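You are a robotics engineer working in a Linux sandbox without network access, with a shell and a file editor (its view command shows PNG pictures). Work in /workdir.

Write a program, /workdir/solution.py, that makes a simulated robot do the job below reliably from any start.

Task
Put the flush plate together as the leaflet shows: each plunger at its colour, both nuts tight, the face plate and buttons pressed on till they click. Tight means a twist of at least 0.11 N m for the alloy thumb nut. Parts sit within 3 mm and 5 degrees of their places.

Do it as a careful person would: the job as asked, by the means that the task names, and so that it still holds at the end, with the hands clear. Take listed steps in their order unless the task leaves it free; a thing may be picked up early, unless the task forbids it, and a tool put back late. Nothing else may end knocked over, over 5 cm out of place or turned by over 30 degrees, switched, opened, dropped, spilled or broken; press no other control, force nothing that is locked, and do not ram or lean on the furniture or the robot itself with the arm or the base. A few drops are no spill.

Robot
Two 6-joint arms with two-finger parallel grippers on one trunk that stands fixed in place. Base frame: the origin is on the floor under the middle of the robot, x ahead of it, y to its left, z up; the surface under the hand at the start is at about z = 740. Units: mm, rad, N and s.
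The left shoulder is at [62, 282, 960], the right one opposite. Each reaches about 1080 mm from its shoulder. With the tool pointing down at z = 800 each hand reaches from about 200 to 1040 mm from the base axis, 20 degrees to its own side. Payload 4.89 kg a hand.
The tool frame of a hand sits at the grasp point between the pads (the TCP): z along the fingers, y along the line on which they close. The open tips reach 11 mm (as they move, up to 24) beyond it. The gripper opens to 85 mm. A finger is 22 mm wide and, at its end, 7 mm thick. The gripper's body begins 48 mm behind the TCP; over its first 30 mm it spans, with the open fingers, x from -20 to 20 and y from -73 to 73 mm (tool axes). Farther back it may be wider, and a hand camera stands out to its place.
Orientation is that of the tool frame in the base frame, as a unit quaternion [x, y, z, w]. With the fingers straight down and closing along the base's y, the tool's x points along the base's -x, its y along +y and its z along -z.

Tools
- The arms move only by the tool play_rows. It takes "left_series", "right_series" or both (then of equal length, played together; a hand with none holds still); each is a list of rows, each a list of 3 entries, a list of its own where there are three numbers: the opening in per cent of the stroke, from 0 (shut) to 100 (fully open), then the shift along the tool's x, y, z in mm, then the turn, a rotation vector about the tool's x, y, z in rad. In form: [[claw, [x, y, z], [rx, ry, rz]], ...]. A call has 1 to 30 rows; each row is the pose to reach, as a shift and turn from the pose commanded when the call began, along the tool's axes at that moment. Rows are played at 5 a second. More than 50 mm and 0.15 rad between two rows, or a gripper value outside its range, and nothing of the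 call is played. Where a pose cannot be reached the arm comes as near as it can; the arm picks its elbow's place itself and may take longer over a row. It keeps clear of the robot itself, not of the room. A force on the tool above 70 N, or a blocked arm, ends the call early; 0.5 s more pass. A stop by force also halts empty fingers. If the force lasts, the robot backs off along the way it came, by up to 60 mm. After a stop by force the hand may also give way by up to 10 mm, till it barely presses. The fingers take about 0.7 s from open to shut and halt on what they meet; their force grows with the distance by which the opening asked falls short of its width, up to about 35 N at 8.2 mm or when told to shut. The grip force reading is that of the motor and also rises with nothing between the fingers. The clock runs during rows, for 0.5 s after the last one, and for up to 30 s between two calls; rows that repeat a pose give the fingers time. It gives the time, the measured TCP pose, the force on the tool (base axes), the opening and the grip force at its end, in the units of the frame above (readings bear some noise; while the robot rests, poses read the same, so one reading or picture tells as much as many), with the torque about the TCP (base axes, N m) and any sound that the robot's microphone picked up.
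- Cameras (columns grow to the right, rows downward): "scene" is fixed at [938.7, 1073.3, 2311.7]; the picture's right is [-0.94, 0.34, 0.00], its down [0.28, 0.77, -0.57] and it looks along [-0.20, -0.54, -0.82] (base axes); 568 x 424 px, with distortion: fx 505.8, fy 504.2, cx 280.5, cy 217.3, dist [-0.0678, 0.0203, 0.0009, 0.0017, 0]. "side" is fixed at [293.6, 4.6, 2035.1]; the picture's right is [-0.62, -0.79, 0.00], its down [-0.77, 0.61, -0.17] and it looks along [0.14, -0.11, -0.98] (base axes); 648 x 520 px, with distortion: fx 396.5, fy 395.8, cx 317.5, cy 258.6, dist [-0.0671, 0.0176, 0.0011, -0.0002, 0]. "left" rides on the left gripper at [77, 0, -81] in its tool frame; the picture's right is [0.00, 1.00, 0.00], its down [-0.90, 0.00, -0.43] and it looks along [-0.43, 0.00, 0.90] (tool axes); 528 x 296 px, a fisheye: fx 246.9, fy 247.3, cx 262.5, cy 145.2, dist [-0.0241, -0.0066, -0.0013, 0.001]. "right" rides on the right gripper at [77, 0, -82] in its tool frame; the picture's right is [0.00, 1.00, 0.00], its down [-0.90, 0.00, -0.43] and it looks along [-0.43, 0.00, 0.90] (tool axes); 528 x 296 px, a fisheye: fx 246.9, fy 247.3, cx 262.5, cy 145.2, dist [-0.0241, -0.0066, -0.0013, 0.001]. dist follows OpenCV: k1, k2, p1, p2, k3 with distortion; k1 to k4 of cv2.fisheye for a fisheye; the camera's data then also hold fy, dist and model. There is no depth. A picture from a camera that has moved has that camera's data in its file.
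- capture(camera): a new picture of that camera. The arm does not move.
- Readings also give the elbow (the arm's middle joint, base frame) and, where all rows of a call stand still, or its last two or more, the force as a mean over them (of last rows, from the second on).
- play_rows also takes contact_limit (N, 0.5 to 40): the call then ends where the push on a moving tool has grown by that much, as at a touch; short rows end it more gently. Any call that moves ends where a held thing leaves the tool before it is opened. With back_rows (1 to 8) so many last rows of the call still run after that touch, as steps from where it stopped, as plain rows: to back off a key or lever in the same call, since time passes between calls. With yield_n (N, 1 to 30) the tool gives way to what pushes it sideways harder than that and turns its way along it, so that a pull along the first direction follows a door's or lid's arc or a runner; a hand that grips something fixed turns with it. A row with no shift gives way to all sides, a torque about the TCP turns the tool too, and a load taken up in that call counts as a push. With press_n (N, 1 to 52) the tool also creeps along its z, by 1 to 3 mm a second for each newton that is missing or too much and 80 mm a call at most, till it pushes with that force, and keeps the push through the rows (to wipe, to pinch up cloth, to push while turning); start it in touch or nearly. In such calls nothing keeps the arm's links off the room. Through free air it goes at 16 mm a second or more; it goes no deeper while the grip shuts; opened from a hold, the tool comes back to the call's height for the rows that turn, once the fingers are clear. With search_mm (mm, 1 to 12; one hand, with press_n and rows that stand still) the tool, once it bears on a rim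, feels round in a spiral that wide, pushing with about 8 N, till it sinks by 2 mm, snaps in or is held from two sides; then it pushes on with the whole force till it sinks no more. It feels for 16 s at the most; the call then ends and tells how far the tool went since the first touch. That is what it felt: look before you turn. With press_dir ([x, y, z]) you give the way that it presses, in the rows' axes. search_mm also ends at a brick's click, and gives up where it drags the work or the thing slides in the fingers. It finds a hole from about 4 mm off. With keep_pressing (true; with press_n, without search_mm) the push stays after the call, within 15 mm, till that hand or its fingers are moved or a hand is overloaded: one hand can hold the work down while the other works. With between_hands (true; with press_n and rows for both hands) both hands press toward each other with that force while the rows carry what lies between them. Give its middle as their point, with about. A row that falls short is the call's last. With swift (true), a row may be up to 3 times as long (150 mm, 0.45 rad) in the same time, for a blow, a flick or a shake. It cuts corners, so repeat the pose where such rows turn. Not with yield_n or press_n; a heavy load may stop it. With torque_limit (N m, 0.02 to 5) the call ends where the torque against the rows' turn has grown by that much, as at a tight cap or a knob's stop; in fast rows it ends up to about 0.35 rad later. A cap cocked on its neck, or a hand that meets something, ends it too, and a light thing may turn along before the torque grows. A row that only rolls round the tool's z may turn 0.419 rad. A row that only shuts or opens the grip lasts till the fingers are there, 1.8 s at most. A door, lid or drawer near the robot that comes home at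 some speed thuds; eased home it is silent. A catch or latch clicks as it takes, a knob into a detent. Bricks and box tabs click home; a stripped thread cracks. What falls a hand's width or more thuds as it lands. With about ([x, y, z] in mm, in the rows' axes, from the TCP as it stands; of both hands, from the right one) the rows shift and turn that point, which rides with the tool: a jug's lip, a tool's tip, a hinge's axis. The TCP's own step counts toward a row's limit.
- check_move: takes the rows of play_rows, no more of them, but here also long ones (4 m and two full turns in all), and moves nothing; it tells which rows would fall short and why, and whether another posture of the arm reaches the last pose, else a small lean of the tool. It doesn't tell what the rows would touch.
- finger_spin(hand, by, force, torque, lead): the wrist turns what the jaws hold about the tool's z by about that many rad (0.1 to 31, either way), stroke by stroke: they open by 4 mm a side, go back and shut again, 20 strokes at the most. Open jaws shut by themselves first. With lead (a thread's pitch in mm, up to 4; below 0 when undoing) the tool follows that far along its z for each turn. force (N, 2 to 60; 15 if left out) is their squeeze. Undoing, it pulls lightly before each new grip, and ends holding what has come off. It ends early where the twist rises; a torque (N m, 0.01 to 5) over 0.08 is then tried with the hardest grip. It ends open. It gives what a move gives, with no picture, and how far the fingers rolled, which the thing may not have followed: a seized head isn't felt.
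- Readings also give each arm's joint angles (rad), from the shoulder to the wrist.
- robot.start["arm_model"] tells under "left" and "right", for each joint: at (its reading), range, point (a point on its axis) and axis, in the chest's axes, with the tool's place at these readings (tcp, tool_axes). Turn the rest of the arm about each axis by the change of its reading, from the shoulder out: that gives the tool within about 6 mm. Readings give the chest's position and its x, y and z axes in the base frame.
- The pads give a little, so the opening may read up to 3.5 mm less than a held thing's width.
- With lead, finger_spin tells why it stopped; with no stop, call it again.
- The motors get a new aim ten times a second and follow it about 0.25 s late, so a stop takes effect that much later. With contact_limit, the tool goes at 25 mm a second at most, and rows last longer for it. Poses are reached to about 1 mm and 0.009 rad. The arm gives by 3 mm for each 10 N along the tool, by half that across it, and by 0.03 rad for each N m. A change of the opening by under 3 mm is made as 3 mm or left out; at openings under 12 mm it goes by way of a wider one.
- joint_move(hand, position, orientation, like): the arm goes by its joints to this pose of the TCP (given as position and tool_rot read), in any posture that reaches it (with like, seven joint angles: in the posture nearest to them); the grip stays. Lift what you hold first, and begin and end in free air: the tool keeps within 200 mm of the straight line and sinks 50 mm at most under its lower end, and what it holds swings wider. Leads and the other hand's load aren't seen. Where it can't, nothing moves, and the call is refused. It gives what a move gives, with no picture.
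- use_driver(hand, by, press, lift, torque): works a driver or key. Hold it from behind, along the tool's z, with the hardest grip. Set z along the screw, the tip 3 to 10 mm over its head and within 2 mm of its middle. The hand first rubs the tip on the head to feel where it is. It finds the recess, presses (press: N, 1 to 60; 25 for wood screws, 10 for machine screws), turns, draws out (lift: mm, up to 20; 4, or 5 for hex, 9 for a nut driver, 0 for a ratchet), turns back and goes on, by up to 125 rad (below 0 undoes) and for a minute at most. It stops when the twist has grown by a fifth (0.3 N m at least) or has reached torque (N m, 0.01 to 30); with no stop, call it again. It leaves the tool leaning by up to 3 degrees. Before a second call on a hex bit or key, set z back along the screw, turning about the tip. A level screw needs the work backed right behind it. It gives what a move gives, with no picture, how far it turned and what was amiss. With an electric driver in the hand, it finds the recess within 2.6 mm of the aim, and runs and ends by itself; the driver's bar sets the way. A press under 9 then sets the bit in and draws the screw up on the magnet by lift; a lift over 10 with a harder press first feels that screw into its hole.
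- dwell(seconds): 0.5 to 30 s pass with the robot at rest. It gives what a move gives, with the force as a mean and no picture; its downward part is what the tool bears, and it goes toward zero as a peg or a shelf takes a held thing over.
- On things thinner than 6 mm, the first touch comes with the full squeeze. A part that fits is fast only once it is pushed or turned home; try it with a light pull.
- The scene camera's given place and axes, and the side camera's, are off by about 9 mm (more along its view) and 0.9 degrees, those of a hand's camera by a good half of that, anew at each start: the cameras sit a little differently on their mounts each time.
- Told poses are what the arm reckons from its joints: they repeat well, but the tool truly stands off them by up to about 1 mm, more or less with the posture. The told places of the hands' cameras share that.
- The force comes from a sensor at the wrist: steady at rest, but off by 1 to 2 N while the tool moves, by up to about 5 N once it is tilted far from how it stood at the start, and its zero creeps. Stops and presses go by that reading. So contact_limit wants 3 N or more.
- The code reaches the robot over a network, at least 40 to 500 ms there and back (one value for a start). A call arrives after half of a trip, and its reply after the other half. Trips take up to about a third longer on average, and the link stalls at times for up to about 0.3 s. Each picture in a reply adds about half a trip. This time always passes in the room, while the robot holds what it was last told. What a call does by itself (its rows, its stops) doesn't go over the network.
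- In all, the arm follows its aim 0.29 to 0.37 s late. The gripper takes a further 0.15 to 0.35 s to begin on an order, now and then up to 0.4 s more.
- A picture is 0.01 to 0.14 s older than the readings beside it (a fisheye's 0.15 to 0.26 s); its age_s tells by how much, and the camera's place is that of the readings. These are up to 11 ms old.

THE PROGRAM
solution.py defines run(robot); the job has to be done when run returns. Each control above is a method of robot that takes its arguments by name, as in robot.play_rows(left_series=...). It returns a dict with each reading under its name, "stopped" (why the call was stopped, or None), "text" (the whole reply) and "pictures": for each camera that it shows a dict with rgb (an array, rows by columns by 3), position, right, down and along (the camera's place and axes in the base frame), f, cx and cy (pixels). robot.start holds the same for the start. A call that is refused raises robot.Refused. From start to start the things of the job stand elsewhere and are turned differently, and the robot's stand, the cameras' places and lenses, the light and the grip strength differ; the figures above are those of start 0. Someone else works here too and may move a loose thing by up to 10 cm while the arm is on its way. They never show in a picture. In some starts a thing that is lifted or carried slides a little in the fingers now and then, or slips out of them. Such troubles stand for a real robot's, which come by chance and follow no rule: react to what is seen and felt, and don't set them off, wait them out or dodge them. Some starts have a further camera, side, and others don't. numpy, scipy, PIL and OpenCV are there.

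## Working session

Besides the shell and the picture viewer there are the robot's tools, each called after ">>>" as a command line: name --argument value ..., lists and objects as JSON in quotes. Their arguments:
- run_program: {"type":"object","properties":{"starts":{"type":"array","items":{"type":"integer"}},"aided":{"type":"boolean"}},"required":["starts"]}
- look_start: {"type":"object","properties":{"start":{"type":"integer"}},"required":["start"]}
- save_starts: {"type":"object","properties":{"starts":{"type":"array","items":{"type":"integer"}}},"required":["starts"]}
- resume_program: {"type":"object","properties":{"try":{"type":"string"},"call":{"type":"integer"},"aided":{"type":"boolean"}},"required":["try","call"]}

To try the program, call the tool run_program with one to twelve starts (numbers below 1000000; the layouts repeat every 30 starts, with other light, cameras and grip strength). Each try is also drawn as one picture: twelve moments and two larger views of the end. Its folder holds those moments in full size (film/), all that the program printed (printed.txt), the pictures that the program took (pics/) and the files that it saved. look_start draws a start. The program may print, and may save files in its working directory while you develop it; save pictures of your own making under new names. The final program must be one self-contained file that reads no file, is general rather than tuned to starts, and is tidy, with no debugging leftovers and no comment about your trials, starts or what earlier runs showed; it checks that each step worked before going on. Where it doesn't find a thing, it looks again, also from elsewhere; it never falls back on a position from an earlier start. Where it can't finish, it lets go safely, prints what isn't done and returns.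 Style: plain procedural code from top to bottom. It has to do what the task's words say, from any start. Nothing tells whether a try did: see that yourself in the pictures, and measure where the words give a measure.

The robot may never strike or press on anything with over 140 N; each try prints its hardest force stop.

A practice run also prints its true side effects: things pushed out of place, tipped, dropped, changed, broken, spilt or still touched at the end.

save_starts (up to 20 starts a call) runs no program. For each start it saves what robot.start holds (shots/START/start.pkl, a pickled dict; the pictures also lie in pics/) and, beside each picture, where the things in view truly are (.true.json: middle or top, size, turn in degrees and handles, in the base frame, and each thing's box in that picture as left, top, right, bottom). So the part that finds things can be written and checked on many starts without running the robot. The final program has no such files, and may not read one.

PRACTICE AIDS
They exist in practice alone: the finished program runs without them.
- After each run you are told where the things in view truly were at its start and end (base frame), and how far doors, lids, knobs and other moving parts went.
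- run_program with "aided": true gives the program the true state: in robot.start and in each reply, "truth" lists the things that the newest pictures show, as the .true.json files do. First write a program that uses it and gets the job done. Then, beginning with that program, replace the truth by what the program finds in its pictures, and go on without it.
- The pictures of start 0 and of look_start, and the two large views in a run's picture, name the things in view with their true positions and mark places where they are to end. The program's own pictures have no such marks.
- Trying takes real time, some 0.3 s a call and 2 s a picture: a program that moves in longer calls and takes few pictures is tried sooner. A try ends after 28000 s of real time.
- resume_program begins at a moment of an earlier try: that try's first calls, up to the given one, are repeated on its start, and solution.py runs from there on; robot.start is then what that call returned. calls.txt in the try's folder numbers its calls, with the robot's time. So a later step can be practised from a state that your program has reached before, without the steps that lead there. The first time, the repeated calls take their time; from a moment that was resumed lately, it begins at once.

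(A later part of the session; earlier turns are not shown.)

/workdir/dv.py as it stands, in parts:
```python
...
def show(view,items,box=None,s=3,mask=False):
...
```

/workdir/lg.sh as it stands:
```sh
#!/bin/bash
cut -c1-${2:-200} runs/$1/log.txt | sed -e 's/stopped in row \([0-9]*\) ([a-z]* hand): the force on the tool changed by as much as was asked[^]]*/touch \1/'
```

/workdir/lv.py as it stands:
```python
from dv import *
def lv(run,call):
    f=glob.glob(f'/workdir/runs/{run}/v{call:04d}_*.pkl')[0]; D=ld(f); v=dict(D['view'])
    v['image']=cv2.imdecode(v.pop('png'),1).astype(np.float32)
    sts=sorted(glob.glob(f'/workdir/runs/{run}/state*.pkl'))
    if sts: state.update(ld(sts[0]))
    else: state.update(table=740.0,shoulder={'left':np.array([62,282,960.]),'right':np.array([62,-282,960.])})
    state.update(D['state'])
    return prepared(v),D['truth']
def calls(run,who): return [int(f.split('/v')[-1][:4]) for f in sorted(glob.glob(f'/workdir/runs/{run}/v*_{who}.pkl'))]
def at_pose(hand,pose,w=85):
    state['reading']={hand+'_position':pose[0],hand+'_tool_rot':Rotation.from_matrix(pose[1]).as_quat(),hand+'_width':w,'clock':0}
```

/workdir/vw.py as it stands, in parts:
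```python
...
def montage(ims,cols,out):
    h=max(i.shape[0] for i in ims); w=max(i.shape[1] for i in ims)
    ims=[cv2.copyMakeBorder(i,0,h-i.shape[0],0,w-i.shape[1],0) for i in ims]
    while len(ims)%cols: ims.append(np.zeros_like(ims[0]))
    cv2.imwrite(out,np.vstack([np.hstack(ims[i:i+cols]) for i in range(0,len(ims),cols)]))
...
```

```bash
cd /workdir && for s in 153 154 155 157 160 162 168 170 171 174 175 176; do echo "$s: $(tail -n 3 runs/015_start$s/printed.txt | cut -c1-420)"; done; ./lg.sh 015_start157 260 | tail -12
```

```text
153: Not done: nut, plate, large button, small button
clock 2739.3 calls 1163 pictures 372 mounted 6 ['DROP', 'lost spring', 'insert', 'survey', 'travel', 'lost spring', 'insert', 'survey', 'DROP', 'lost blue plunger', 'insert', 'survey', 'set_down blue plunger', 'set_down blue plunger', 'DROP', 'lost green plunger', 'insert', 'SEATED', 'survey', 'lost bar', 'insert', 'SEATED', 'survey', 'set_down nut', 'DROP', 'lost nut', 'insert', 'set_down nut', 'travel', 'set_down n
154: clock 1317.7 calls 435 pictures 131 mounted 10 ['set_down spring', 'travel', 'lost spring', 'survey', 'DROP', 'lost green plunger', 'insert', 'SEATED', 'survey', 'travel', 'lost bar', 'insert', 'survey', 'DROP', 'lost nut', 'insert', 'survey', 'set_down nut', 'pick', 'set_down nut', 'set_down small button']
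155: Not done: bar, nut, nut, plate, large button, small button
clock 1809.5 calls 699 pictures 267 mounted 4 ['DROP', 'lost spring', 'insert', 'SEATED', 'survey', 'DROP', 'lost green plunger', 'insert', 'SEATED', 'survey', 'DROP', 'lost bar', 'insert', 'survey', 'no plan', 'survey', 'no plan', 'survey', 'no plan', 'survey', 'no plan', 'survey', 'no plan', 'survey', 'no plan', 'survey', 'no plan', 'survey', 'no plan', 'survey', 'no plan', 'survey', 'no plan', 'survey', 'no plan',
157: The robot refused a move: row 1 steps farther than a row can; nothing moved
Not done: bar, nut, nut, plate, large button, small button
clock 313.7 calls 145 pictures 51 mounted 4 ['DROP', 'lost spring', 'insert', 'SEATED', 'survey', 'lost bar', 'pick', 'travel']
160: Not done: green plunger, bar, nut, nut, plate, large button, small button
clock 2001.0 calls 779 pictures 288 mounted 3 ['DROP', 'lost spring', 'insert', 'survey', 'set_down spring', 'DROP', 'lost blue plunger', 'insert', 'survey', 'set_down blue plunger', 'set_down blue plunger', 'set_down blue plunger', 'DROP', 'lost green plunger', 'insert', 'survey', 'no plan', 'survey', 'no plan', 'survey', 'no plan', 'survey', 'no plan', 'survey', 'no plan', 'survey', 'no plan', 'survey', 'no plan', 
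162: Not done: bar, nut, nut, plate, large button, small button
clock 1918.7 calls 818 pictures 302 mounted 4 ['set_down spring', 'set_down spring', 'DROP', 'lost spring', 'insert', 'survey', 'set_down spring', 'DROP', 'lost blue plunger', 'insert', 'survey', 'set_down blue plunger', 'DROP', 'lost green plunger', 'insert', 'SEATED', 'survey', 'DROP', 'lost bar', 'insert', 'survey', 'no plan', 'survey', 'no plan', 'survey', 'no plan', 'survey', 'no plan', 'survey', 'no plan', 'sur
168: clock 1282.1 calls 456 pictures 137 mounted 10 ['set_down spring', 'DROP', 'lost spring', 'insert', 'SEATED', 'survey', 'DROP', 'lost blue plunger', 'insert', 'SEATED', 'survey', 'DROP', 'lost nut', 'insert', 'set_down nut', 'travel', 'travel', 'pick', 'travel', 'pick', 'fix_frame', 'insert', 'set_down nut', 'survey', 'fix_frame', 'set_down large button', 'pick', 'survey']
170: Not done: bar, nut, nut, plate, large button, small button
clock 1628.7 calls 755 pictures 284 mounted 4 ['DROP', 'lost spring', 'insert', 'SEATED', 'survey', 'set_down spring', 'DROP', 'lost blue plunger', 'insert', 'survey', 'DROP', 'lost green plunger', 'insert', 'SEATED', 'survey', 'DROP', 'lost bar', 'insert', 'survey', 'no plan', 'survey', 'no plan', 'survey', 'no plan', 'survey', 'no plan', 'survey', 'no plan', 'survey', 'no plan', 'survey', 'no plan', 'survey', 'no p
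171: clock 1214.2 calls 397 pictures 120 mounted 10 ['DROP', 'lost spring', 'insert', 'SEATED', 'survey', 'DROP', 'lost green plunger', 'insert', 'SEATED', 'survey', 'set_down nut', 'DROP', 'lost nut', 'insert', 'survey', 'set_down nut', 'DROP', 'lost plate', 'insert', 'SEATED', 'survey', 'DROP', 'lost large button', 'insert', 'SEATED', 'survey']
174: Not done: plate, large button, small button
clock 1895.3 calls 871 pictures 270 mounted 7 ['DROP', 'lost green plunger', 'insert', 'survey', 'set_down green plunger', 'set_down green plunger', 'set_down nut', 'DROP', 'lost nut', 'insert', 'survey', 'fix_frame', 'survey', 'survey', 'set_down nut', 'fix_frame', 'insert', 'set_down nut', 'survey', 'fix_frame', 'insert', 'set_down nut', 'survey', 'set_down plate', 'set_down plate', 'set_down plate', 'set_down plat
175: Not done: nut, plate, large button, small button
clock 2625.3 calls 1147 pictures 376 mounted 6 ['DROP', 'lost spring', 'insert', 'survey', 'DROP', 'lost blue plunger', 'insert', 'survey', 'set_down blue plunger', 'set_down blue plunger', 'set_down blue plunger', 'insert', 'set_down green plunger', 'DROP', 'lost green plunger', 'insert', 'survey', 'set_down green plunger', 'set_down green plunger', 'travel', 'lost bar', 'insert', 'survey', 'DROP', 'lost bar', 'inse
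176: Not done: bar, nut, nut, plate, large button, small button
clock 1793.3 calls 797 pictures 299 mounted 4 ['survey', 'set_down spring', 'DROP', 'lost blue plunger', 'insert', 'survey', 'set_down blue plunger', 'set_down blue plunger', 'set_down blue plunger', 'DROP', 'lost green plunger', 'insert', 'SEATED', 'survey', 'travel', 'lost bar', 'insert', 'survey', 'no plan', 'survey', 'no plan', 'survey', 'no plan', 'survey', 'no plan', 'survey', 'no plan', 'survey', 'no plan', 's
  287.1 c130   < insert True 
  290.4 c132 < mount True 
  290.4 c132 > mount ('bar', array([ 0.,  0., 39.]))
  298.8 c138   < inspect bar [831.2 408.4 752.9] tilt 0.0 yaw -177.9 {'bar': 0.72} [est-true [ 0.2 -0.6 -0.1] tilt 0 yaw 2] 
  298.8 c138   < best_plan 1 price 0.04 lean 0 end 0 width 32.0 direct True 
  298.8 c138   > pick ('left', 'bar', 138)
  305.3 c141     < lower gap -0.5 off [0.35, -0.1] turn [0.11, 0.12, 0.25] F [-0.1, 0.2, 0.2] w 50.4 
  309.2 c143     < lose bar 
  309.2 c143   < pick False w 24.4 support 0.88 shift [-0.03, -0.19, 0.15] turn [-0.0, -0.0, -0.04] 
  309.2 c143   > came_to_its_seat 
  309.2 c144     ~ play_rows ['stopped in row 1 (left hand): the held thing left the tool; the commanded pose is now the measured one'] {}
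  309.9 c144     < travel FAILED False left goal [699.8 110.2 851.8] tilt 180.0 yaw 157.6 at [831.3 408.5 804. ] tilt 179.7 yaw -178.2 
```

```bash
cd /workdir && for s in 153 155 160 162 170 175 176; do echo "== $s"; ./lg.sh 015_start$s 230 | grep -v "^.\{13\} \{7,\}[a-z]" | grep -B1 "best_plan" | grep -B1 "best_plan None" | grep inspect | head -2; done; cat vw.py | head -30
```

```text
== 153
  864.9 c424   < inspect nut [493.2 -52.3 750.3] tilt 0.0 yaw 0.1 {'spring': 0.26, 'nut': 0.77, 'holder': 0.29} [est-true [-0.8 -1.3  1.3] tilt 0 yaw 63] 
  940.4 c458   < inspect nut [493.4 -52.2 750.3] tilt 0.0 yaw 0.3 {'spring': 0.28, 'nut': 0.76, 'holder': 0.27} [est-true [-0.6 -1.2  1.3] tilt 0 yaw 63] 
== 155
  448.7 c194   < inspect bar [658.9 -47.6 743.9] tilt 0.0 yaw -4.2 {'bar': 0.7} [est-true [-0.1 -0.6 -0.1] tilt 0 yaw -4] 
  525.8 c222   < inspect bar [658.9 -47.8 744.2] tilt 0.0 yaw 175.9 {'bar': 0.7} [est-true [-0.1 -0.8  0.2] tilt 0 yaw -4] 
== 160
  594.7 c274   < inspect green plunger [767.5 128.4 758.7] tilt 66.7 yaw 13.5 {'green plunger': 0.5} [est-true [ 0.5 -0.6 -0.3] tilt 65 yaw -130] 
  667.7 c302   < inspect green plunger [767.4 128.2 759.4] tilt 66.0 yaw 13.9 {'green plunger': 0.52} [est-true [ 0.4 -0.8  0.4] tilt 65 yaw -130] cpu 7
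== 162
  669.7 c313   < inspect bar [629.6 150.1 747.7] tilt 0.0 yaw 156.6 {'bar': 0.77} [est-true [-0.4  0.1 -0.3] tilt 180 yaw -23] 
  739.0 c341   < inspect bar [629.6 149.9 747.7] tilt 0.0 yaw -23.4 {'bar': 0.76} [est-true [-0.4 -0.1 -0.3] tilt 180 yaw -23] 
== 170
  486.8 c250   < inspect bar [668.7  70.  755.3] tilt 3.6 yaw 163.4 {'bar': 0.71} [est-true [-0.3  0.   0.3] tilt 176 yaw 163] 
  550.0 c278   < inspect bar [668.9  70.  755.5] tilt 3.6 yaw 163.4 {'bar': 0.69} [est-true [-0.1  0.   0.5] tilt 176 yaw 163] 
== 175
 1132.3 c529   < inspect nut [648.6  -1.  748.5] tilt 180.0 yaw -179.8 {'spring': 0.29, 'nut': 0.74, 'holder': 0.29} [est-true [-0.4  0.  -0.5] tilt 180 yaw -145] cpu 7
 1213.3 c562   < inspect nut [648.8  -1.1 749.1] tilt 180.0 yaw -180.0 {'spring': 0.3, 'nut': 0.74, 'holder': 0.29} [est-true [-0.2 -0.1  0.1] tilt 180 yaw -145] 
== 176
  590.5 c292   < inspect bar [668.6 133.5 749.2] tilt 0.0 yaw 79.0 {'bar': 0.79} [est-true [-0.4  0.5  1.2] tilt 180 yaw -101] 
  652.6 c320   < inspect bar [668.8 133.3 749. ] tilt 0.0 yaw 78.9 {'bar': 0.8} [est-true [-0.2  0.3  1. ] tilt 180 yaw -101] 
import pickle,cv2,numpy as np,sys,glob
def ld(f): return pickle.load(open(f,'rb'))
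def montage(ims,cols,out):
    h=max(i.shape[0] for i in ims); w=max(i.shape[1] for i in ims)
    ims=[cv2.copyMakeBorder(i,0,h-i.shape[0],0,w-i.shape[1],0) for i in ims]
    while len(ims)%cols: ims.append(np.zeros_like(ims[0]))
    cv2.imwrite(out,np.vstack([np.hstack(ims[i:i+cols]) for i in range(0,len(ims),cols)]))
def crop(im,box,s): 
    x0,y0,x1,y1=box
    return cv2.resize(np.ascontiguousarray(im[y0:y1,x0:x1]),None,fx=s,fy=s,interpolation=cv2.INTER_CUBIC)
```

```bash
cd /workdir && python3 - <<'E'
from lv import *
ims=[]
for s,c in ((153,424),(155,194),(160,274),(162,313),(170,250),(175,529),(176,292)):
    r=f'015_start{s}'
    cs=[k for k in calls(r,'close_views') if k<=c][-2]
    v,T=lv(r,cs)
    ims.append(show(v,[],(84,0,444,260),1.4))
v,T=lv('015_start157',calls('015_start157','close_views')[-2]); ims.append(show(v,[],(84,0,444,260),1.4))
montage(ims,4,'v/a.png')
E
```

```text
(no output)
```

View /workdir/v/a.png

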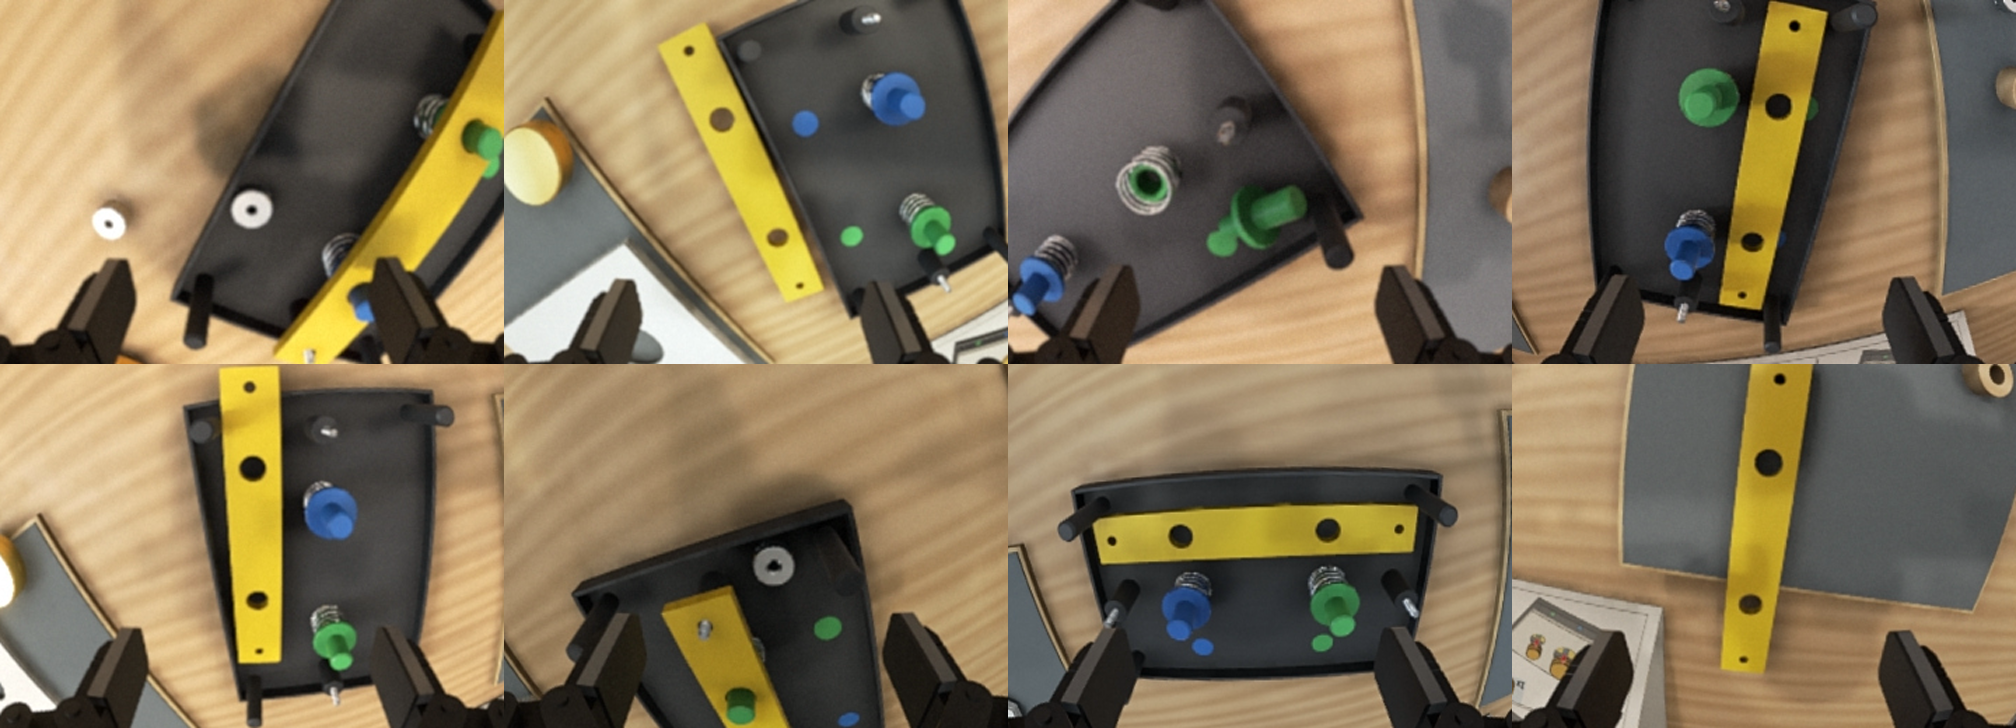

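```bash
cd /workdir && ./lg.sh 015_start175 200 | grep -v "^.\{13\} \{7,\}[a-z]" | grep -v "~ play_rows \['touch" | awk '/mount \(.green/,/INJECTED DROP green/' | head -50; echo; ./lg.sh 015_start175 200 | grep -v "^.\{13\} \{7,\}[a-z]" | grep -v "~ play_rows \['touch" | awk '/mount \(.bar/,/best_plan None/' | head -90
```

```text
  402.9 c218 > mount ('green plunger', array([45.,  0., 33.]))
  410.8 c224   < inspect green plunger [674.5 231.9 772.4] tilt 0.0 yaw -0.0 {'green plunger': 0.6} [est-true [-0.5 -0.1  0.4] tilt 2 yaw 77] 
  410.8 c224   < best_plan 1 price 0.03 lean -0 end -0 width 14.0 direct True 
  410.8 c224   > pick ('left', 'green plunger', 224)
  418.4 c227     < lower gap -0.2 off [0.64, 0.09] turn [0.23, -0.11, 0.11] F [0.8, 0.0, 1.1] w 39.7 
  421.2 c229   < pick True w 13.7 support 0.54 shift [0.05, 0.4, -0.01] turn [-0.0, -0.0, -0.0] 
  421.2 c229   > insert 
  423.8 c231     < sits_well True support 0.54 shift [-0.03, 0.06, -0.32] turn [0.0, -2.44, 0.0] [est-true [-0.3  0.3  0.1] tilt 3 yaw 69] v0231_insert.pkl 
  423.8 c231     < fix_frame True support 0.75 shift [-0.07, -0.09, 0.0] turn [0.0, 0.0, 0.03] [739.9 -48.3 740. ] tilt 0.0 yaw 172.2 [est-true [-0.1  0.7  0. ] tilt 0 yaw 172] 
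  426.6 c232     < lower gap 9.8 off [-0.44, 0.13] turn [-0.22, 0.24, 0.33] F [0.1, -0.4, 0.8] w 13.7 
  427.9 c234     < sits_well True support 0.49 shift [-0.05, 0.07, -0.27] turn [-0.0, -2.26, 0.0] [est-true [-0.2 -0.1  0.1] tilt 3 yaw 69] v0234_insert.pkl 
  427.9 c234     < fix_frame True support 0.78 shift [-0.06, 0.31, 0.0] turn [0.0, 0.0, -0.02] [739.9 -48.6 740. ] tilt 0.0 yaw 172.2 [est-true [-0.1  0.4  0. ] tilt 0 yaw 172] 
  430.5 c235     < lower gap 10.2 off [-0.16, 0.23] turn [-0.22, 0.24, 0.31] F [0.3, -0.2, 1.3] w 13.7 
  431.8 c237     < sits_well True support 0.50 shift [-0.06, 0.07, -0.3] turn [0.0, -2.35, 0.0] [est-true [-0.6 -0.2  0.8] tilt 3 yaw 69] v0237_insert.pkl 
  431.8 c237     < fix_frame True support 0.76 shift [0.0, -0.17, 0.0] turn [0.0, 0.0, 0.02] [739.9 -48.4 740. ] tilt 0.0 yaw 172.2 [est-true [-0.1  0.6  0. ] tilt 0 yaw 172] 
  434.5 c238     < lower gap 10.0 off [0.31, -0.74] turn [-0.23, 0.13, -0.24] F [0.5, 0.1, 0.5] w 13.7 
  435.9 c240     < sits_well True support 0.54 shift [-0.1, 0.04, -0.26] turn [0.0, -2.3, -0.0] [est-true [-1.1 -0.2  0.7] tilt 2 yaw 69] v0240_insert.pkl 
  435.9 c240     < fix_frame True support 0.78 shift [0.01, -0.17, 0.0] turn [0.0, 0.0, 0.02] [739.9 -48.2 740. ] tilt 0.0 yaw 172.2 [est-true [-0.1  0.8  0. ] tilt 0 yaw 172] 
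  438.3 c241     < lower gap 11.6 off [0.33, 0.25] turn [-0.24, 0.02, -0.22] F [0.1, 0.0, 1.1] w 13.7 
  439.6 c243     < sits_well True support 0.48 shift [-0.02, 0.03, -0.32] turn [-0.0, -2.33, -0.0] [est-true [-0.2 -0.1  0.6] tilt 3 yaw 69] v0243_insert.pkl 
  439.6 c243     < fix_frame True support 0.80 shift [-0.21, 0.25, 0.0] turn [0.0, 0.0, -0.05] [740.1 -48.5 740. ] tilt 0.0 yaw 172.2 [est-true [0.1 0.5 0. ] tilt 0 yaw 172] 
  442.4 c244     < lower gap 9.9 off [-0.63, -0.77] turn [0.24, 0.21, -0.27] F [0.7, 0.1, 0.7] w 13.7 
  443.6 c246     < sits_well True support 0.51 shift [-0.12, 0.04, -0.29] turn [0.0, -2.33, 0.0] [est-true [-0.3  0.7  0.6] tilt 2 yaw 69] v0246_insert.pkl 
  443.6 c246     < fix_frame True support 0.77 shift [-0.04, -0.16, 0.0] turn [0.0, 0.0, 0.01] [740.2 -48.4 740. ] tilt 0.0 yaw 172.2 [est-true [0.2 0.6 0. ] tilt 0 yaw 172] 
  446.3 c247     < lower gap 10.1 off [-0.14, 0.11] turn [-0.36, -0.09, -0.25] F [0.7, 0.7, 1.3] w 13.7 
  447.6 c249     < sits_well True support 0.52 shift [-0.13, 0.02, -0.31] turn [0.0, -2.42, 0.0] [est-true [-0.3 -0.1 -0.1] tilt 2 yaw 69] v0249_insert.pkl 
  447.6 c249     < fix_frame True support 0.77 shift [0.01, 0.03, 0.0] turn [0.0, 0.0, -0.02] [740.2 -48.4 740. ] tilt 0.0 yaw 172.2 [est-true [0.2 0.6 0. ] tilt 0 yaw 172] 
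  450.1 c250     < lower gap 12.3 off [0.01, 0.28] turn [-0.24, -0.1, -0.38] F [0.8, -0.2, 1.1] w 13.7 
  451.4 c252     < sits_well True support 0.49 shift [-0.01, 0.05, -0.32] turn [0.0, -2.42, 0.0] [est-true [-0.2 -0.1  0.8] tilt 2 yaw 69] v0252_insert.pkl 
  451.4 c252     < fix_frame True support 0.77 shift [-0.12, -0.14, 0.0] turn [0.0, 0.0, 0.03] [740.3 -48.3 740. ] tilt 0.0 yaw 172.2 [est-true [0.3 0.7 0. ] tilt 0 yaw 172] 
  454.2 c253     < lower gap 9.9 off [-0.03, -0.68] turn [-0.36, -0.09, 0.22] F [0.9, -0.1, 0.0] w 13.7 
  455.5 c255     < sits_well True support 0.51 shift [-0.02, 0.04, -0.31] turn [-0.0, -2.48, -0.0] [est-true [-0.2  0.3  1. ] tilt 2 yaw 69] v0255_insert.pkl 
  455.5 c255     < fix_frame True support 0.77 shift [-0.11, 0.04, 0.0] turn [0.0, 0.0, -0.09] [740.4 -48.3 740. ] tilt 0.0 yaw 172.1 [est-true [ 0.4 -0.3  0. ] tilt 0 yaw 172] 
  458.1 c256     < lower gap 12.2 off [-0.01, -0.29] turn [-0.02, -0.23, 0.13] F [1.0, 0.4, 1.5] w 13.7 
  459.4 c258     < sits_well True support 0.51 shift [0.04, 0.05, -0.34] turn [0.0, -2.49, -0.0] [est-true [-0.9 -0.1  0.8] tilt 3 yaw 69] v0258_insert.pkl 
  459.4 c258     < fix_frame True support 0.77 shift [0.13, 0.19, 0.0] turn [0.0, 0.0, 0.04] [740.3 -48.5 740. ] tilt 0.0 yaw 172.2 [est-true [ 0.3 -0.5  0. ] tilt 0 yaw 172] 
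  462.0 c259     < lower gap 10.8 off [-0.91, -0.15] turn [0.37, 0.55, 0.18] F [-1.4, -1.3, 2.0] w 13.7 
  463.3 c261     < sits_well True support 0.51 shift [-0.08, 0.02, -0.34] turn [0.0, -2.34, 0.0] [est-true [-0.4  0.2  0.7] tilt 3 yaw 70] v0261_insert.pkl 
  463.3 c261     < fix_frame True support 0.78 shift [0.16, -0.28, 0.0] turn [0.0, 0.0, -0.05] [740.1 -48.2 740. ] tilt 0.0 yaw 172.1 [est-true [ 0.1 -0.2  0. ] tilt 0 yaw 172] 
  466.1 c262     < lower gap 9.7 off [0.69, -0.03] turn [-0.1, 0.35, 0.13] F [1.2, 0.9, 0.2] w 13.7 
  467.3 c264     < sits_well True support 0.54 shift [-0.03, 0.03, -0.28] turn [-0.0, -2.44, -0.0] [est-true [-0.7 -0.2  0.6] tilt 3 yaw 69] v0264_insert.pkl 
  467.3 c264     < fix_frame True support 0.79 shift [-0.06, 0.01, 0.0] turn [0.0, 0.0, 0.02] [740.2 -48.2 740. ] tilt 0.0 yaw 172.1 [est-true [ 0.2 -0.2  0. ] tilt 0 yaw 172] 
  469.8 c265     < lower gap 12.1 off [-0.13, 0.05] turn [0.21, -0.13, 0.14] F [0.6, -0.2, 1.3] w 13.7 
  470.9 c266   < insert False 
  470.9 c266   > set_down None
  477.1 c268     < lower gap 0.6 off [0.02, 0.62] turn [0.15, -0.04, 0.09] F [0.5, -0.1, 1.1] w 13.7 
  479.7 c270   < set_down  
  486.3 c276   < inspect green plunger [579.3  -8.4 762.6] tilt 0.0 yaw -0.0 {'green plunger': 0.55} [est-true [ 0.3 -0.4 -0.4] tilt 0 yaw 1] 
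  486.3 c276   < best_plan 1 price 0.01 lean -0 end -0 width 14.0 direct True 
  486.3 c276   > pick ('left', 'green plunger', 276)

  651.9 c357 > mount ('bar', array([ 0.,  0., 39.]))
  659.1 c363   < inspect bar [752.1 308.  752.7] tilt 0.0 yaw 8.2 {'bar': 0.72} [est-true [ 0.1 -0.  -0.3] tilt 0 yaw 8] 
  659.1 c363   < best_plan 1 price 0.03 lean 0 end 0 width 32.0 direct True 
  659.1 c363   > pick ('left', 'bar', 363)
  663.8 c366     < lower gap 0.0 off [0.53, 0.15] turn [-0.14, 0.33, 0.14] F [0.4, 0.0, 0.4] w 50.0 
  666.4 c368   < pick True w 31.9 support 0.90 shift [-0.23, 0.53, 0.23] turn [0.0, -0.0, -0.05] 
  666.4 c368   > insert 
  666.4 c369     ~ play_rows ['stopped in row 12 (left hand): the held thing left the tool; the commanded pose is now the measured one'] {}
  669.4 c369     < travel FAILED False left goal [740.9 -48.3 827.9] tilt 179.7 yaw 172.1 at [741.2 -48.5 828. ] tilt 179.6 yaw 172.4 
  669.4 c369     < lose bar 
  669.4 c369   < insert False 
  669.4 c369   > came_to_its_seat 
  676.8 c371     < lower gap -6.1 off [0.08, -0.85] turn [0.24, 0.21, 0.06] F [0.6, -0.2, 0.6] w 0.0 
  677.9 c372   < came_to_its_seat False 
  677.9 c372   > survey None
  700.8 c389     < fix_frame True support 0.69 shift [-0.04, 1.69, 0.0] turn [0.0, 0.0, -0.07] [740.1 -49.9 740. ] tilt 0.0 yaw 172.0 [est-true [ 0.1 -0.9  0. ] tilt 0 yaw 172] 
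  700.8 c389     < take_stock leaflet [ 896. -228.  204.] cpu 17
  728.4 c396   < inspect bar [736.3 -80.  748.2] tilt 0.0 yaw -9.2 {'bar': 0.73} [est-true [ 0.3 -0.   0.2] tilt 180 yaw -9] 
  728.4 c396   < best_plan 1 price 0.30 lean -0 end -0 width 32.0 direct True 
  728.4 c396   > pick ('left', 'bar', 396)
  733.3 c399     < lower gap -0.1 off [0.24, -0.36] turn [0.36, 0.2, 0.01] F [0.3, -0.3, 0.7] w 50.0 
  736.7 c401   < pick True w 31.9 support 0.92 shift [0.01, 0.01, -0.03] turn [-0.0, 0.0, -0.08] 
  736.7 c401   > insert 
  741.4 c405     INJECTED DROP bar offset [47. 52. 37.] [([790.0, -7.0, 760.0], 180, array([-43., -49.,  20.]))]
  741.4 c405     < lose bar 
  741.4 c405   < insert False 
  741.4 c405   > came_to_its_seat 
  748.9 c407     < lower gap -6.2 off [0.57, -0.17] turn [-0.01, -0.11, 0.13] F [0.1, -0.2, 0.8] w 0.0 
  750.0 c408   < came_to_its_seat False 
  750.0 c408   > survey None
  774.6 c425     < fix_frame True support 0.61 shift [-0.03, -0.35, 0.0] turn [0.0, 0.0, -0.05] [740.2 -49.6 740. ] tilt 0.0 yaw 172.0 [est-true [ 0.2 -0.6  0. ] tilt 0 yaw 172] 
  774.6 c425     < take_stock leaflet [ 896. -228.  204.] cpu 18
  803.5 c432   < inspect bar [790.4  -6.5 760. ] tilt 0.0 yaw 162.5 {'bar': 0.78} [est-true [0.4 0.5 0. ] tilt 180 yaw -17] 
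  803.5 c432   < best_plan 1 price 2.78 lean -3 end -3 width 32.0 direct True 
  803.5 c432   > pick ('left', 'bar', 432)
  808.3 c435     < lower gap -0.1 off [0.18, -0.84] turn [-0.02, -0.13, -0.08] F [0.1, 0.1, 0.1] w 50.0 
  811.8 c437   < pick True w 31.9 support 0.90 shift [-0.15, -0.21, 0.22] turn [0.0, 0.0, -0.06] 
  811.8 c437   > insert 
  814.0 c439     < sits_well True support 0.85 shift [0.01, -0.31, 0.03] turn [-0.24, -0.08, -0.02] [est-true [-0.1  0.7  0.1] tilt 179 yaw -8] v0439_insert.pkl 
  814.0 c439     < fix_frame True support 0.79 shift [0.05, -1.41, 0.0] turn [0.0, 0.0, 0.1] [740.4 -48.2 740. ] tilt 0.0 yaw 172.1 [est-true [0.4 0.8 0. ] tilt 0 yaw 172] 
  818.4 c440     < lower gap -0.1 off [-0.02, -0.32] turn [0.33, 0.07, 0.04] F [0.3, 0.0, 0.3] w 31.9 
  818.4 c440   < insert True 
  821.0 c442 < mount True cpu 38
  821.0 c442 > mount ('nut', array([-92. ,   0. ,  48.5]))
  829.5 c448   < inspect nut [535.3 392.9 745.2] tilt 0.0 yaw -0.1 {'spring': 0.17, 'nut': 0.74, 'holder': 0.2} [est-true [ 0.3 -0.1  0.2] tilt 0 yaw -132] 
  829.5 c448   < best_plan 1 price 0.01 lean -0 end -0 width 19.6 direct True 
  829.5 c448   > pick ('left', 'nut', 448)
  837.0 c451     < lower gap 0.5 off [0.29, 0.69] turn [0.11, 0.01, -0.25] F [0.0, -0.6, 0.7] w 35.7 
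  839.8 c453   < pick True w 19.1 support 0.63 shift [-0.01, 0.36, 0.07] turn [0.0, 0.0, 0.0] 
  839.8 c453   > insert 
  843.7 c455     < sits_well True support 0.57 shift [0.65, 0.1, 0.19] turn [0.0, -1.08, -0.0] [est-true [-0.3 -0.3 -1. ] tilt 0 yaw -155] v0455_insert.pkl 
  843.7 c455     < fix_frame True support 0.71 shift [0.12, -0.32, 0.0] turn [0.0, 0.0, 0.03] [740.3 -47.9 740. ] tilt 0.0 yaw 172.1 [est-true [0.3 1.1 0. ] tilt 0 yaw 172] 
  846.6 c456     < lower gap -0.8 off [-0.17, 0.21] turn [-0.24, -0.11, 0.04] F [0.2, -0.4, 1.1] w 19.1 
  846.6 c456   < insert True 
  846.6 c456   > tighten 
  846.6 c457     ~ finger_spin ['fingers rolled: 18.675', 'strokes: 7'] {'hand': 'left', 'by': 31, 'force': 20, 'torque': 0.16, 'lead': 0.8}
  910.7 c459     ~ finger_spin ['fingers rolled: 15.708', 'strokes: 6'] {'hand': 'left', 'by': 31, 'force': 20, 'torque': 0.16, 'lead': 0.8}
  972.7 c461     ~ finger_spin ['fingers rolled: 3.176', 'strokes: 4', 'stopped: the twist at the wrist rose to the torque asked for'] {'hand': 'left', 'by': 31, 'force': 20, 'torque': 0.16, 'lead': 0
 1013.0 c465     < lower gap -0.4 off [-0.21, 0.05] turn [0.09, -0.13, 0.41] F [-0.4, 0.1, 0.9] w 0.0 
 1014.1 c466   < tighten True 
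 1014.1 c466 < mount True 
 1014.1 c466 > mount ('nut', array([92. ,  0. , 48.5]))
 1021.6 c472   < inspect nut [619.4 161.7 750.9] tilt 39.4 yaw 0.9 {'spring': 0.25, 'nut': 0.62, 'holder': 0.25} [est-true [ 0.4 -0.3 -0.1] tilt 43 yaw 17] 
 1021.6 c472   < best_plan 1 price 2.00 lean 15 end -10 width 19.6 direct None 
 1021.6 c472   > pick ('left', 'nut', 472)
 1030.2 c475     < lower gap -0.0 off [-0.3, -0.55] turn [0.36, -0.13, -0.1] F [-0.3, -0.4, 0.8] w 35.3 
 1033.0 c477   < pick True w 19.9 support 0.45 shift [0.03, -0.17, 0.02] turn [0.0, -0.0, -0.0] 
 1033.0 c477   > set_down None
 1039.5 c479     < lower gap 0.9 off [0.14, -0.42] turn [-0.13, 0.0, -0.13] F [-0.3, 0.2, 0.6] w 19.5 
 1042.0 c481   < set_down  
 1048.8 c487   < inspect nut [620.9 124.1 745.4] tilt 0.0 yaw -0.0 {'spring': 0.18, 'nut': 0.7, 'holder': 0.18} [est-true [-0.1  0.1  0.4] tilt 0 yaw 140] 
 1048.8 c487   < best_plan 1 price 0.00 lean -0 end -0 width 19.6 direct True 
 1048.8 c487   > pick ('left', 'nut', 487)
 1055.9 c490     < lower gap -0.1 off [0.02, -0.11] turn [0.14, 0.21, 0.27] F [-0.2, -0.1, 0.3] w 35.7 
 1058.7 c492   < pick True w 19.9 support 0.61 shift [0.07, 0.41, 0.01] turn [-0.0, 0.0, 0.0] 
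 1058.7 c492   > insert 
 1063.3 c496     INJECTED DROP nut offset [-2. 18. 38.] [([831.0, -60.0, 788.0], 0, array([-92.,  -0.,  48.])), ([649.0, -1.0, 749.0], 180, array([ 97., -34.,   9.]))]
 1063.3 c496     < lose nut 
 1063.3 c496   < insert False 
 1063.3 c496   > came_to_its_seat 
 1070.7 c498     < lower gap -3.5 off [-0.25, -0.44] turn [0.36, 0.2, -0.04] F [-0.1, 0.0, 0.8] w 0.0 
 1076.6 c501     < lower gap -0.5 off [0.05, -0.04] turn [-0.11, 0.01, -0.0] F [-0.2, 0.0, 0.5] w 34.9 
 1080.8 c504   < came_to_its_seat False 
 1080.8 c504   > survey None
 1105.2 c521     < fix_frame True support 0.70 shift [0.39, 1.2, 0.0] turn [0.0, 0.0, -0.17] [739.7 -49.  740. ] tilt 0.0 yaw 172.0 [est-true [-0.3 -1.   0. ] tilt 0 yaw 172] 
 1105.2 c521     < take_stock leaflet [ 896. -228.  204.] cpu 15
 1132.3 c529   < inspect nut [648.6  -1.  748.5] tilt 180.0 yaw -179.8 {'spring': 0.29, 'nut': 0.74, 'holder': 0.29} [est-true [-0.4  0.  -0.5] tilt 180 yaw -145] cpu 7
 1132.3 c529   < best_plan None cpu 7
```

```bash
cd /workdir && python3 - <<'E'
import glob,re,numpy as np,collections
R=collections.defaultdict(list)
for f in sorted(glob.glob('runs/01[345]_*/log.txt')):
    kind=None; first=False
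    for l in open(f):
        m=re.search(r"> mount \('([a-z ]+)'",l)
        if m: kind=m.group(1).split()[-1]
        if '> insert' in l: first=True
        m=re.search(r"sits_well (\w+) support ([\d.]+) shift (\[.*?\]) turn (\[.*?\]) \[est-true \[(.*?)\] tilt (\d+)",l)
        if m and first:
            first=False
            t=int(m.group(6)); t=min(t,180-t)
            R[kind].append([float(m.group(2)),*eval(m.group(3)),eval(m.group(4))[1],t,np.hypot(*[float(x) for x in m.group(5).split()][:2])])
            if m.group(1)=='False' or t>1: print(f[5:18],kind,l[30:170].strip())
np.set_printoptions(precision=2,suppress=True)
for k,v in R.items():
    v=np.array(v); print(k,len(v),'mean',v.mean(0),'std',v.std(0),'absmax',np.abs(v).max(0),'minsup',v[:,0].min())
E
```

```text
013_start28/l plunger rue support 0.47 shift [-0.05, 0.01, 0.03] turn [0.0, -2.39, 0.0] [est-true [-0.   0.4 -1. ] tilt 2 yaw 174] v0101_insert.pkl
014_start120/ button rue support 0.74 shift [-0.18, -0.02, 0.57] turn [0.0, -1.37, -0.0] [est-true [-0.3  0.2  0.8] tilt 2 yaw 142] v0288_insert.pkl
014_start134/ nut rue support 0.74 shift [0.76, 0.11, 0.01] turn [0.0, 0.4, 0.0] [est-true [-0.5 -0.2 -0.2] tilt 2 yaw -158] v0153_insert.pkl
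014_start143/ plunger rue support 0.46 shift [0.72, 0.0, 0.0] turn [-0.0, 1.57, 0.0] [est-true [ 0.4 -0.1 -0.7] tilt 3 yaw -163] v0091_insert.pkl
014_start28/l plunger rue support 0.53 shift [1.24, -0.01, -0.11] turn [-0.0, -1.55, 0.0] [est-true [ 0.2  0.5 -1.1] tilt 2 yaw 173] v0101_insert.pkl
014_start28/l plunger rue support 0.43 shift [0.83, -0.01, 0.38] turn [0.0, -0.43, 0.0] [est-true [-0.3 -0.3 -0.5] tilt 2 yaw -11] v0120_insert.pkl
015_start175/ plunger rue support 0.54 shift [-0.03, 0.06, -0.32] turn [0.0, -2.44, 0.0] [est-true [-0.3  0.3  0.1] tilt 3 yaw 69] v0231_insert.pkl
spring 51 mean [ 0.67  0.63  0.05 -0.11 -1.49  0.12  0.59] std [0.04 0.44 0.08 0.37 0.95 0.32 0.31] absmax [0.77 1.79 0.3  0.77 4.63 1.   1.57] minsup 0.54
plunger 45 mean [ 0.46  0.62  0.01  0.06 -0.72  0.71 11.19] std [ 0.06  0.46  0.03  0.19  0.87  0.78 70.64] absmax [  0.59   1.75   0.08   0.47   2.44   3.   479.76] minsup 0.32
bar 20 mean [ 0.83 -0.03 -0.02 -0.29  0.01  0.3   0.71] std [0.02 0.26 0.15 0.86 0.16 0.46 0.31] absmax [0.87 0.59 0.4  2.95 0.36 1.   1.48] minsup 0.79
nut 42 mean [ 0.72  0.39  0.03 -0.03 -0.05  0.26  0.63] std [0.07 0.24 0.08 0.1  0.59 0.49 0.34] absmax [0.85 0.9  0.23 0.31 1.63 2.   1.43] minsup 0.57
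plate 14 mean [ 0.79  0.26  0.12 -0.12  0.1   0.21  0.97] std [0.04 0.27 0.25 0.5  0.23 0.41 0.96] absmax [0.84 0.69 0.5  1.84 0.61 1.   4.12] minsup 0.69
button 27 mean [ 0.73 -0.24  0.03  0.54 -0.42  0.33  0.47] std [0.05 0.19 0.07 0.28 0.31 0.54 0.28] absmax [0.8  0.93 0.15 1.01 1.37 2.   1.35] minsup 0.57
```

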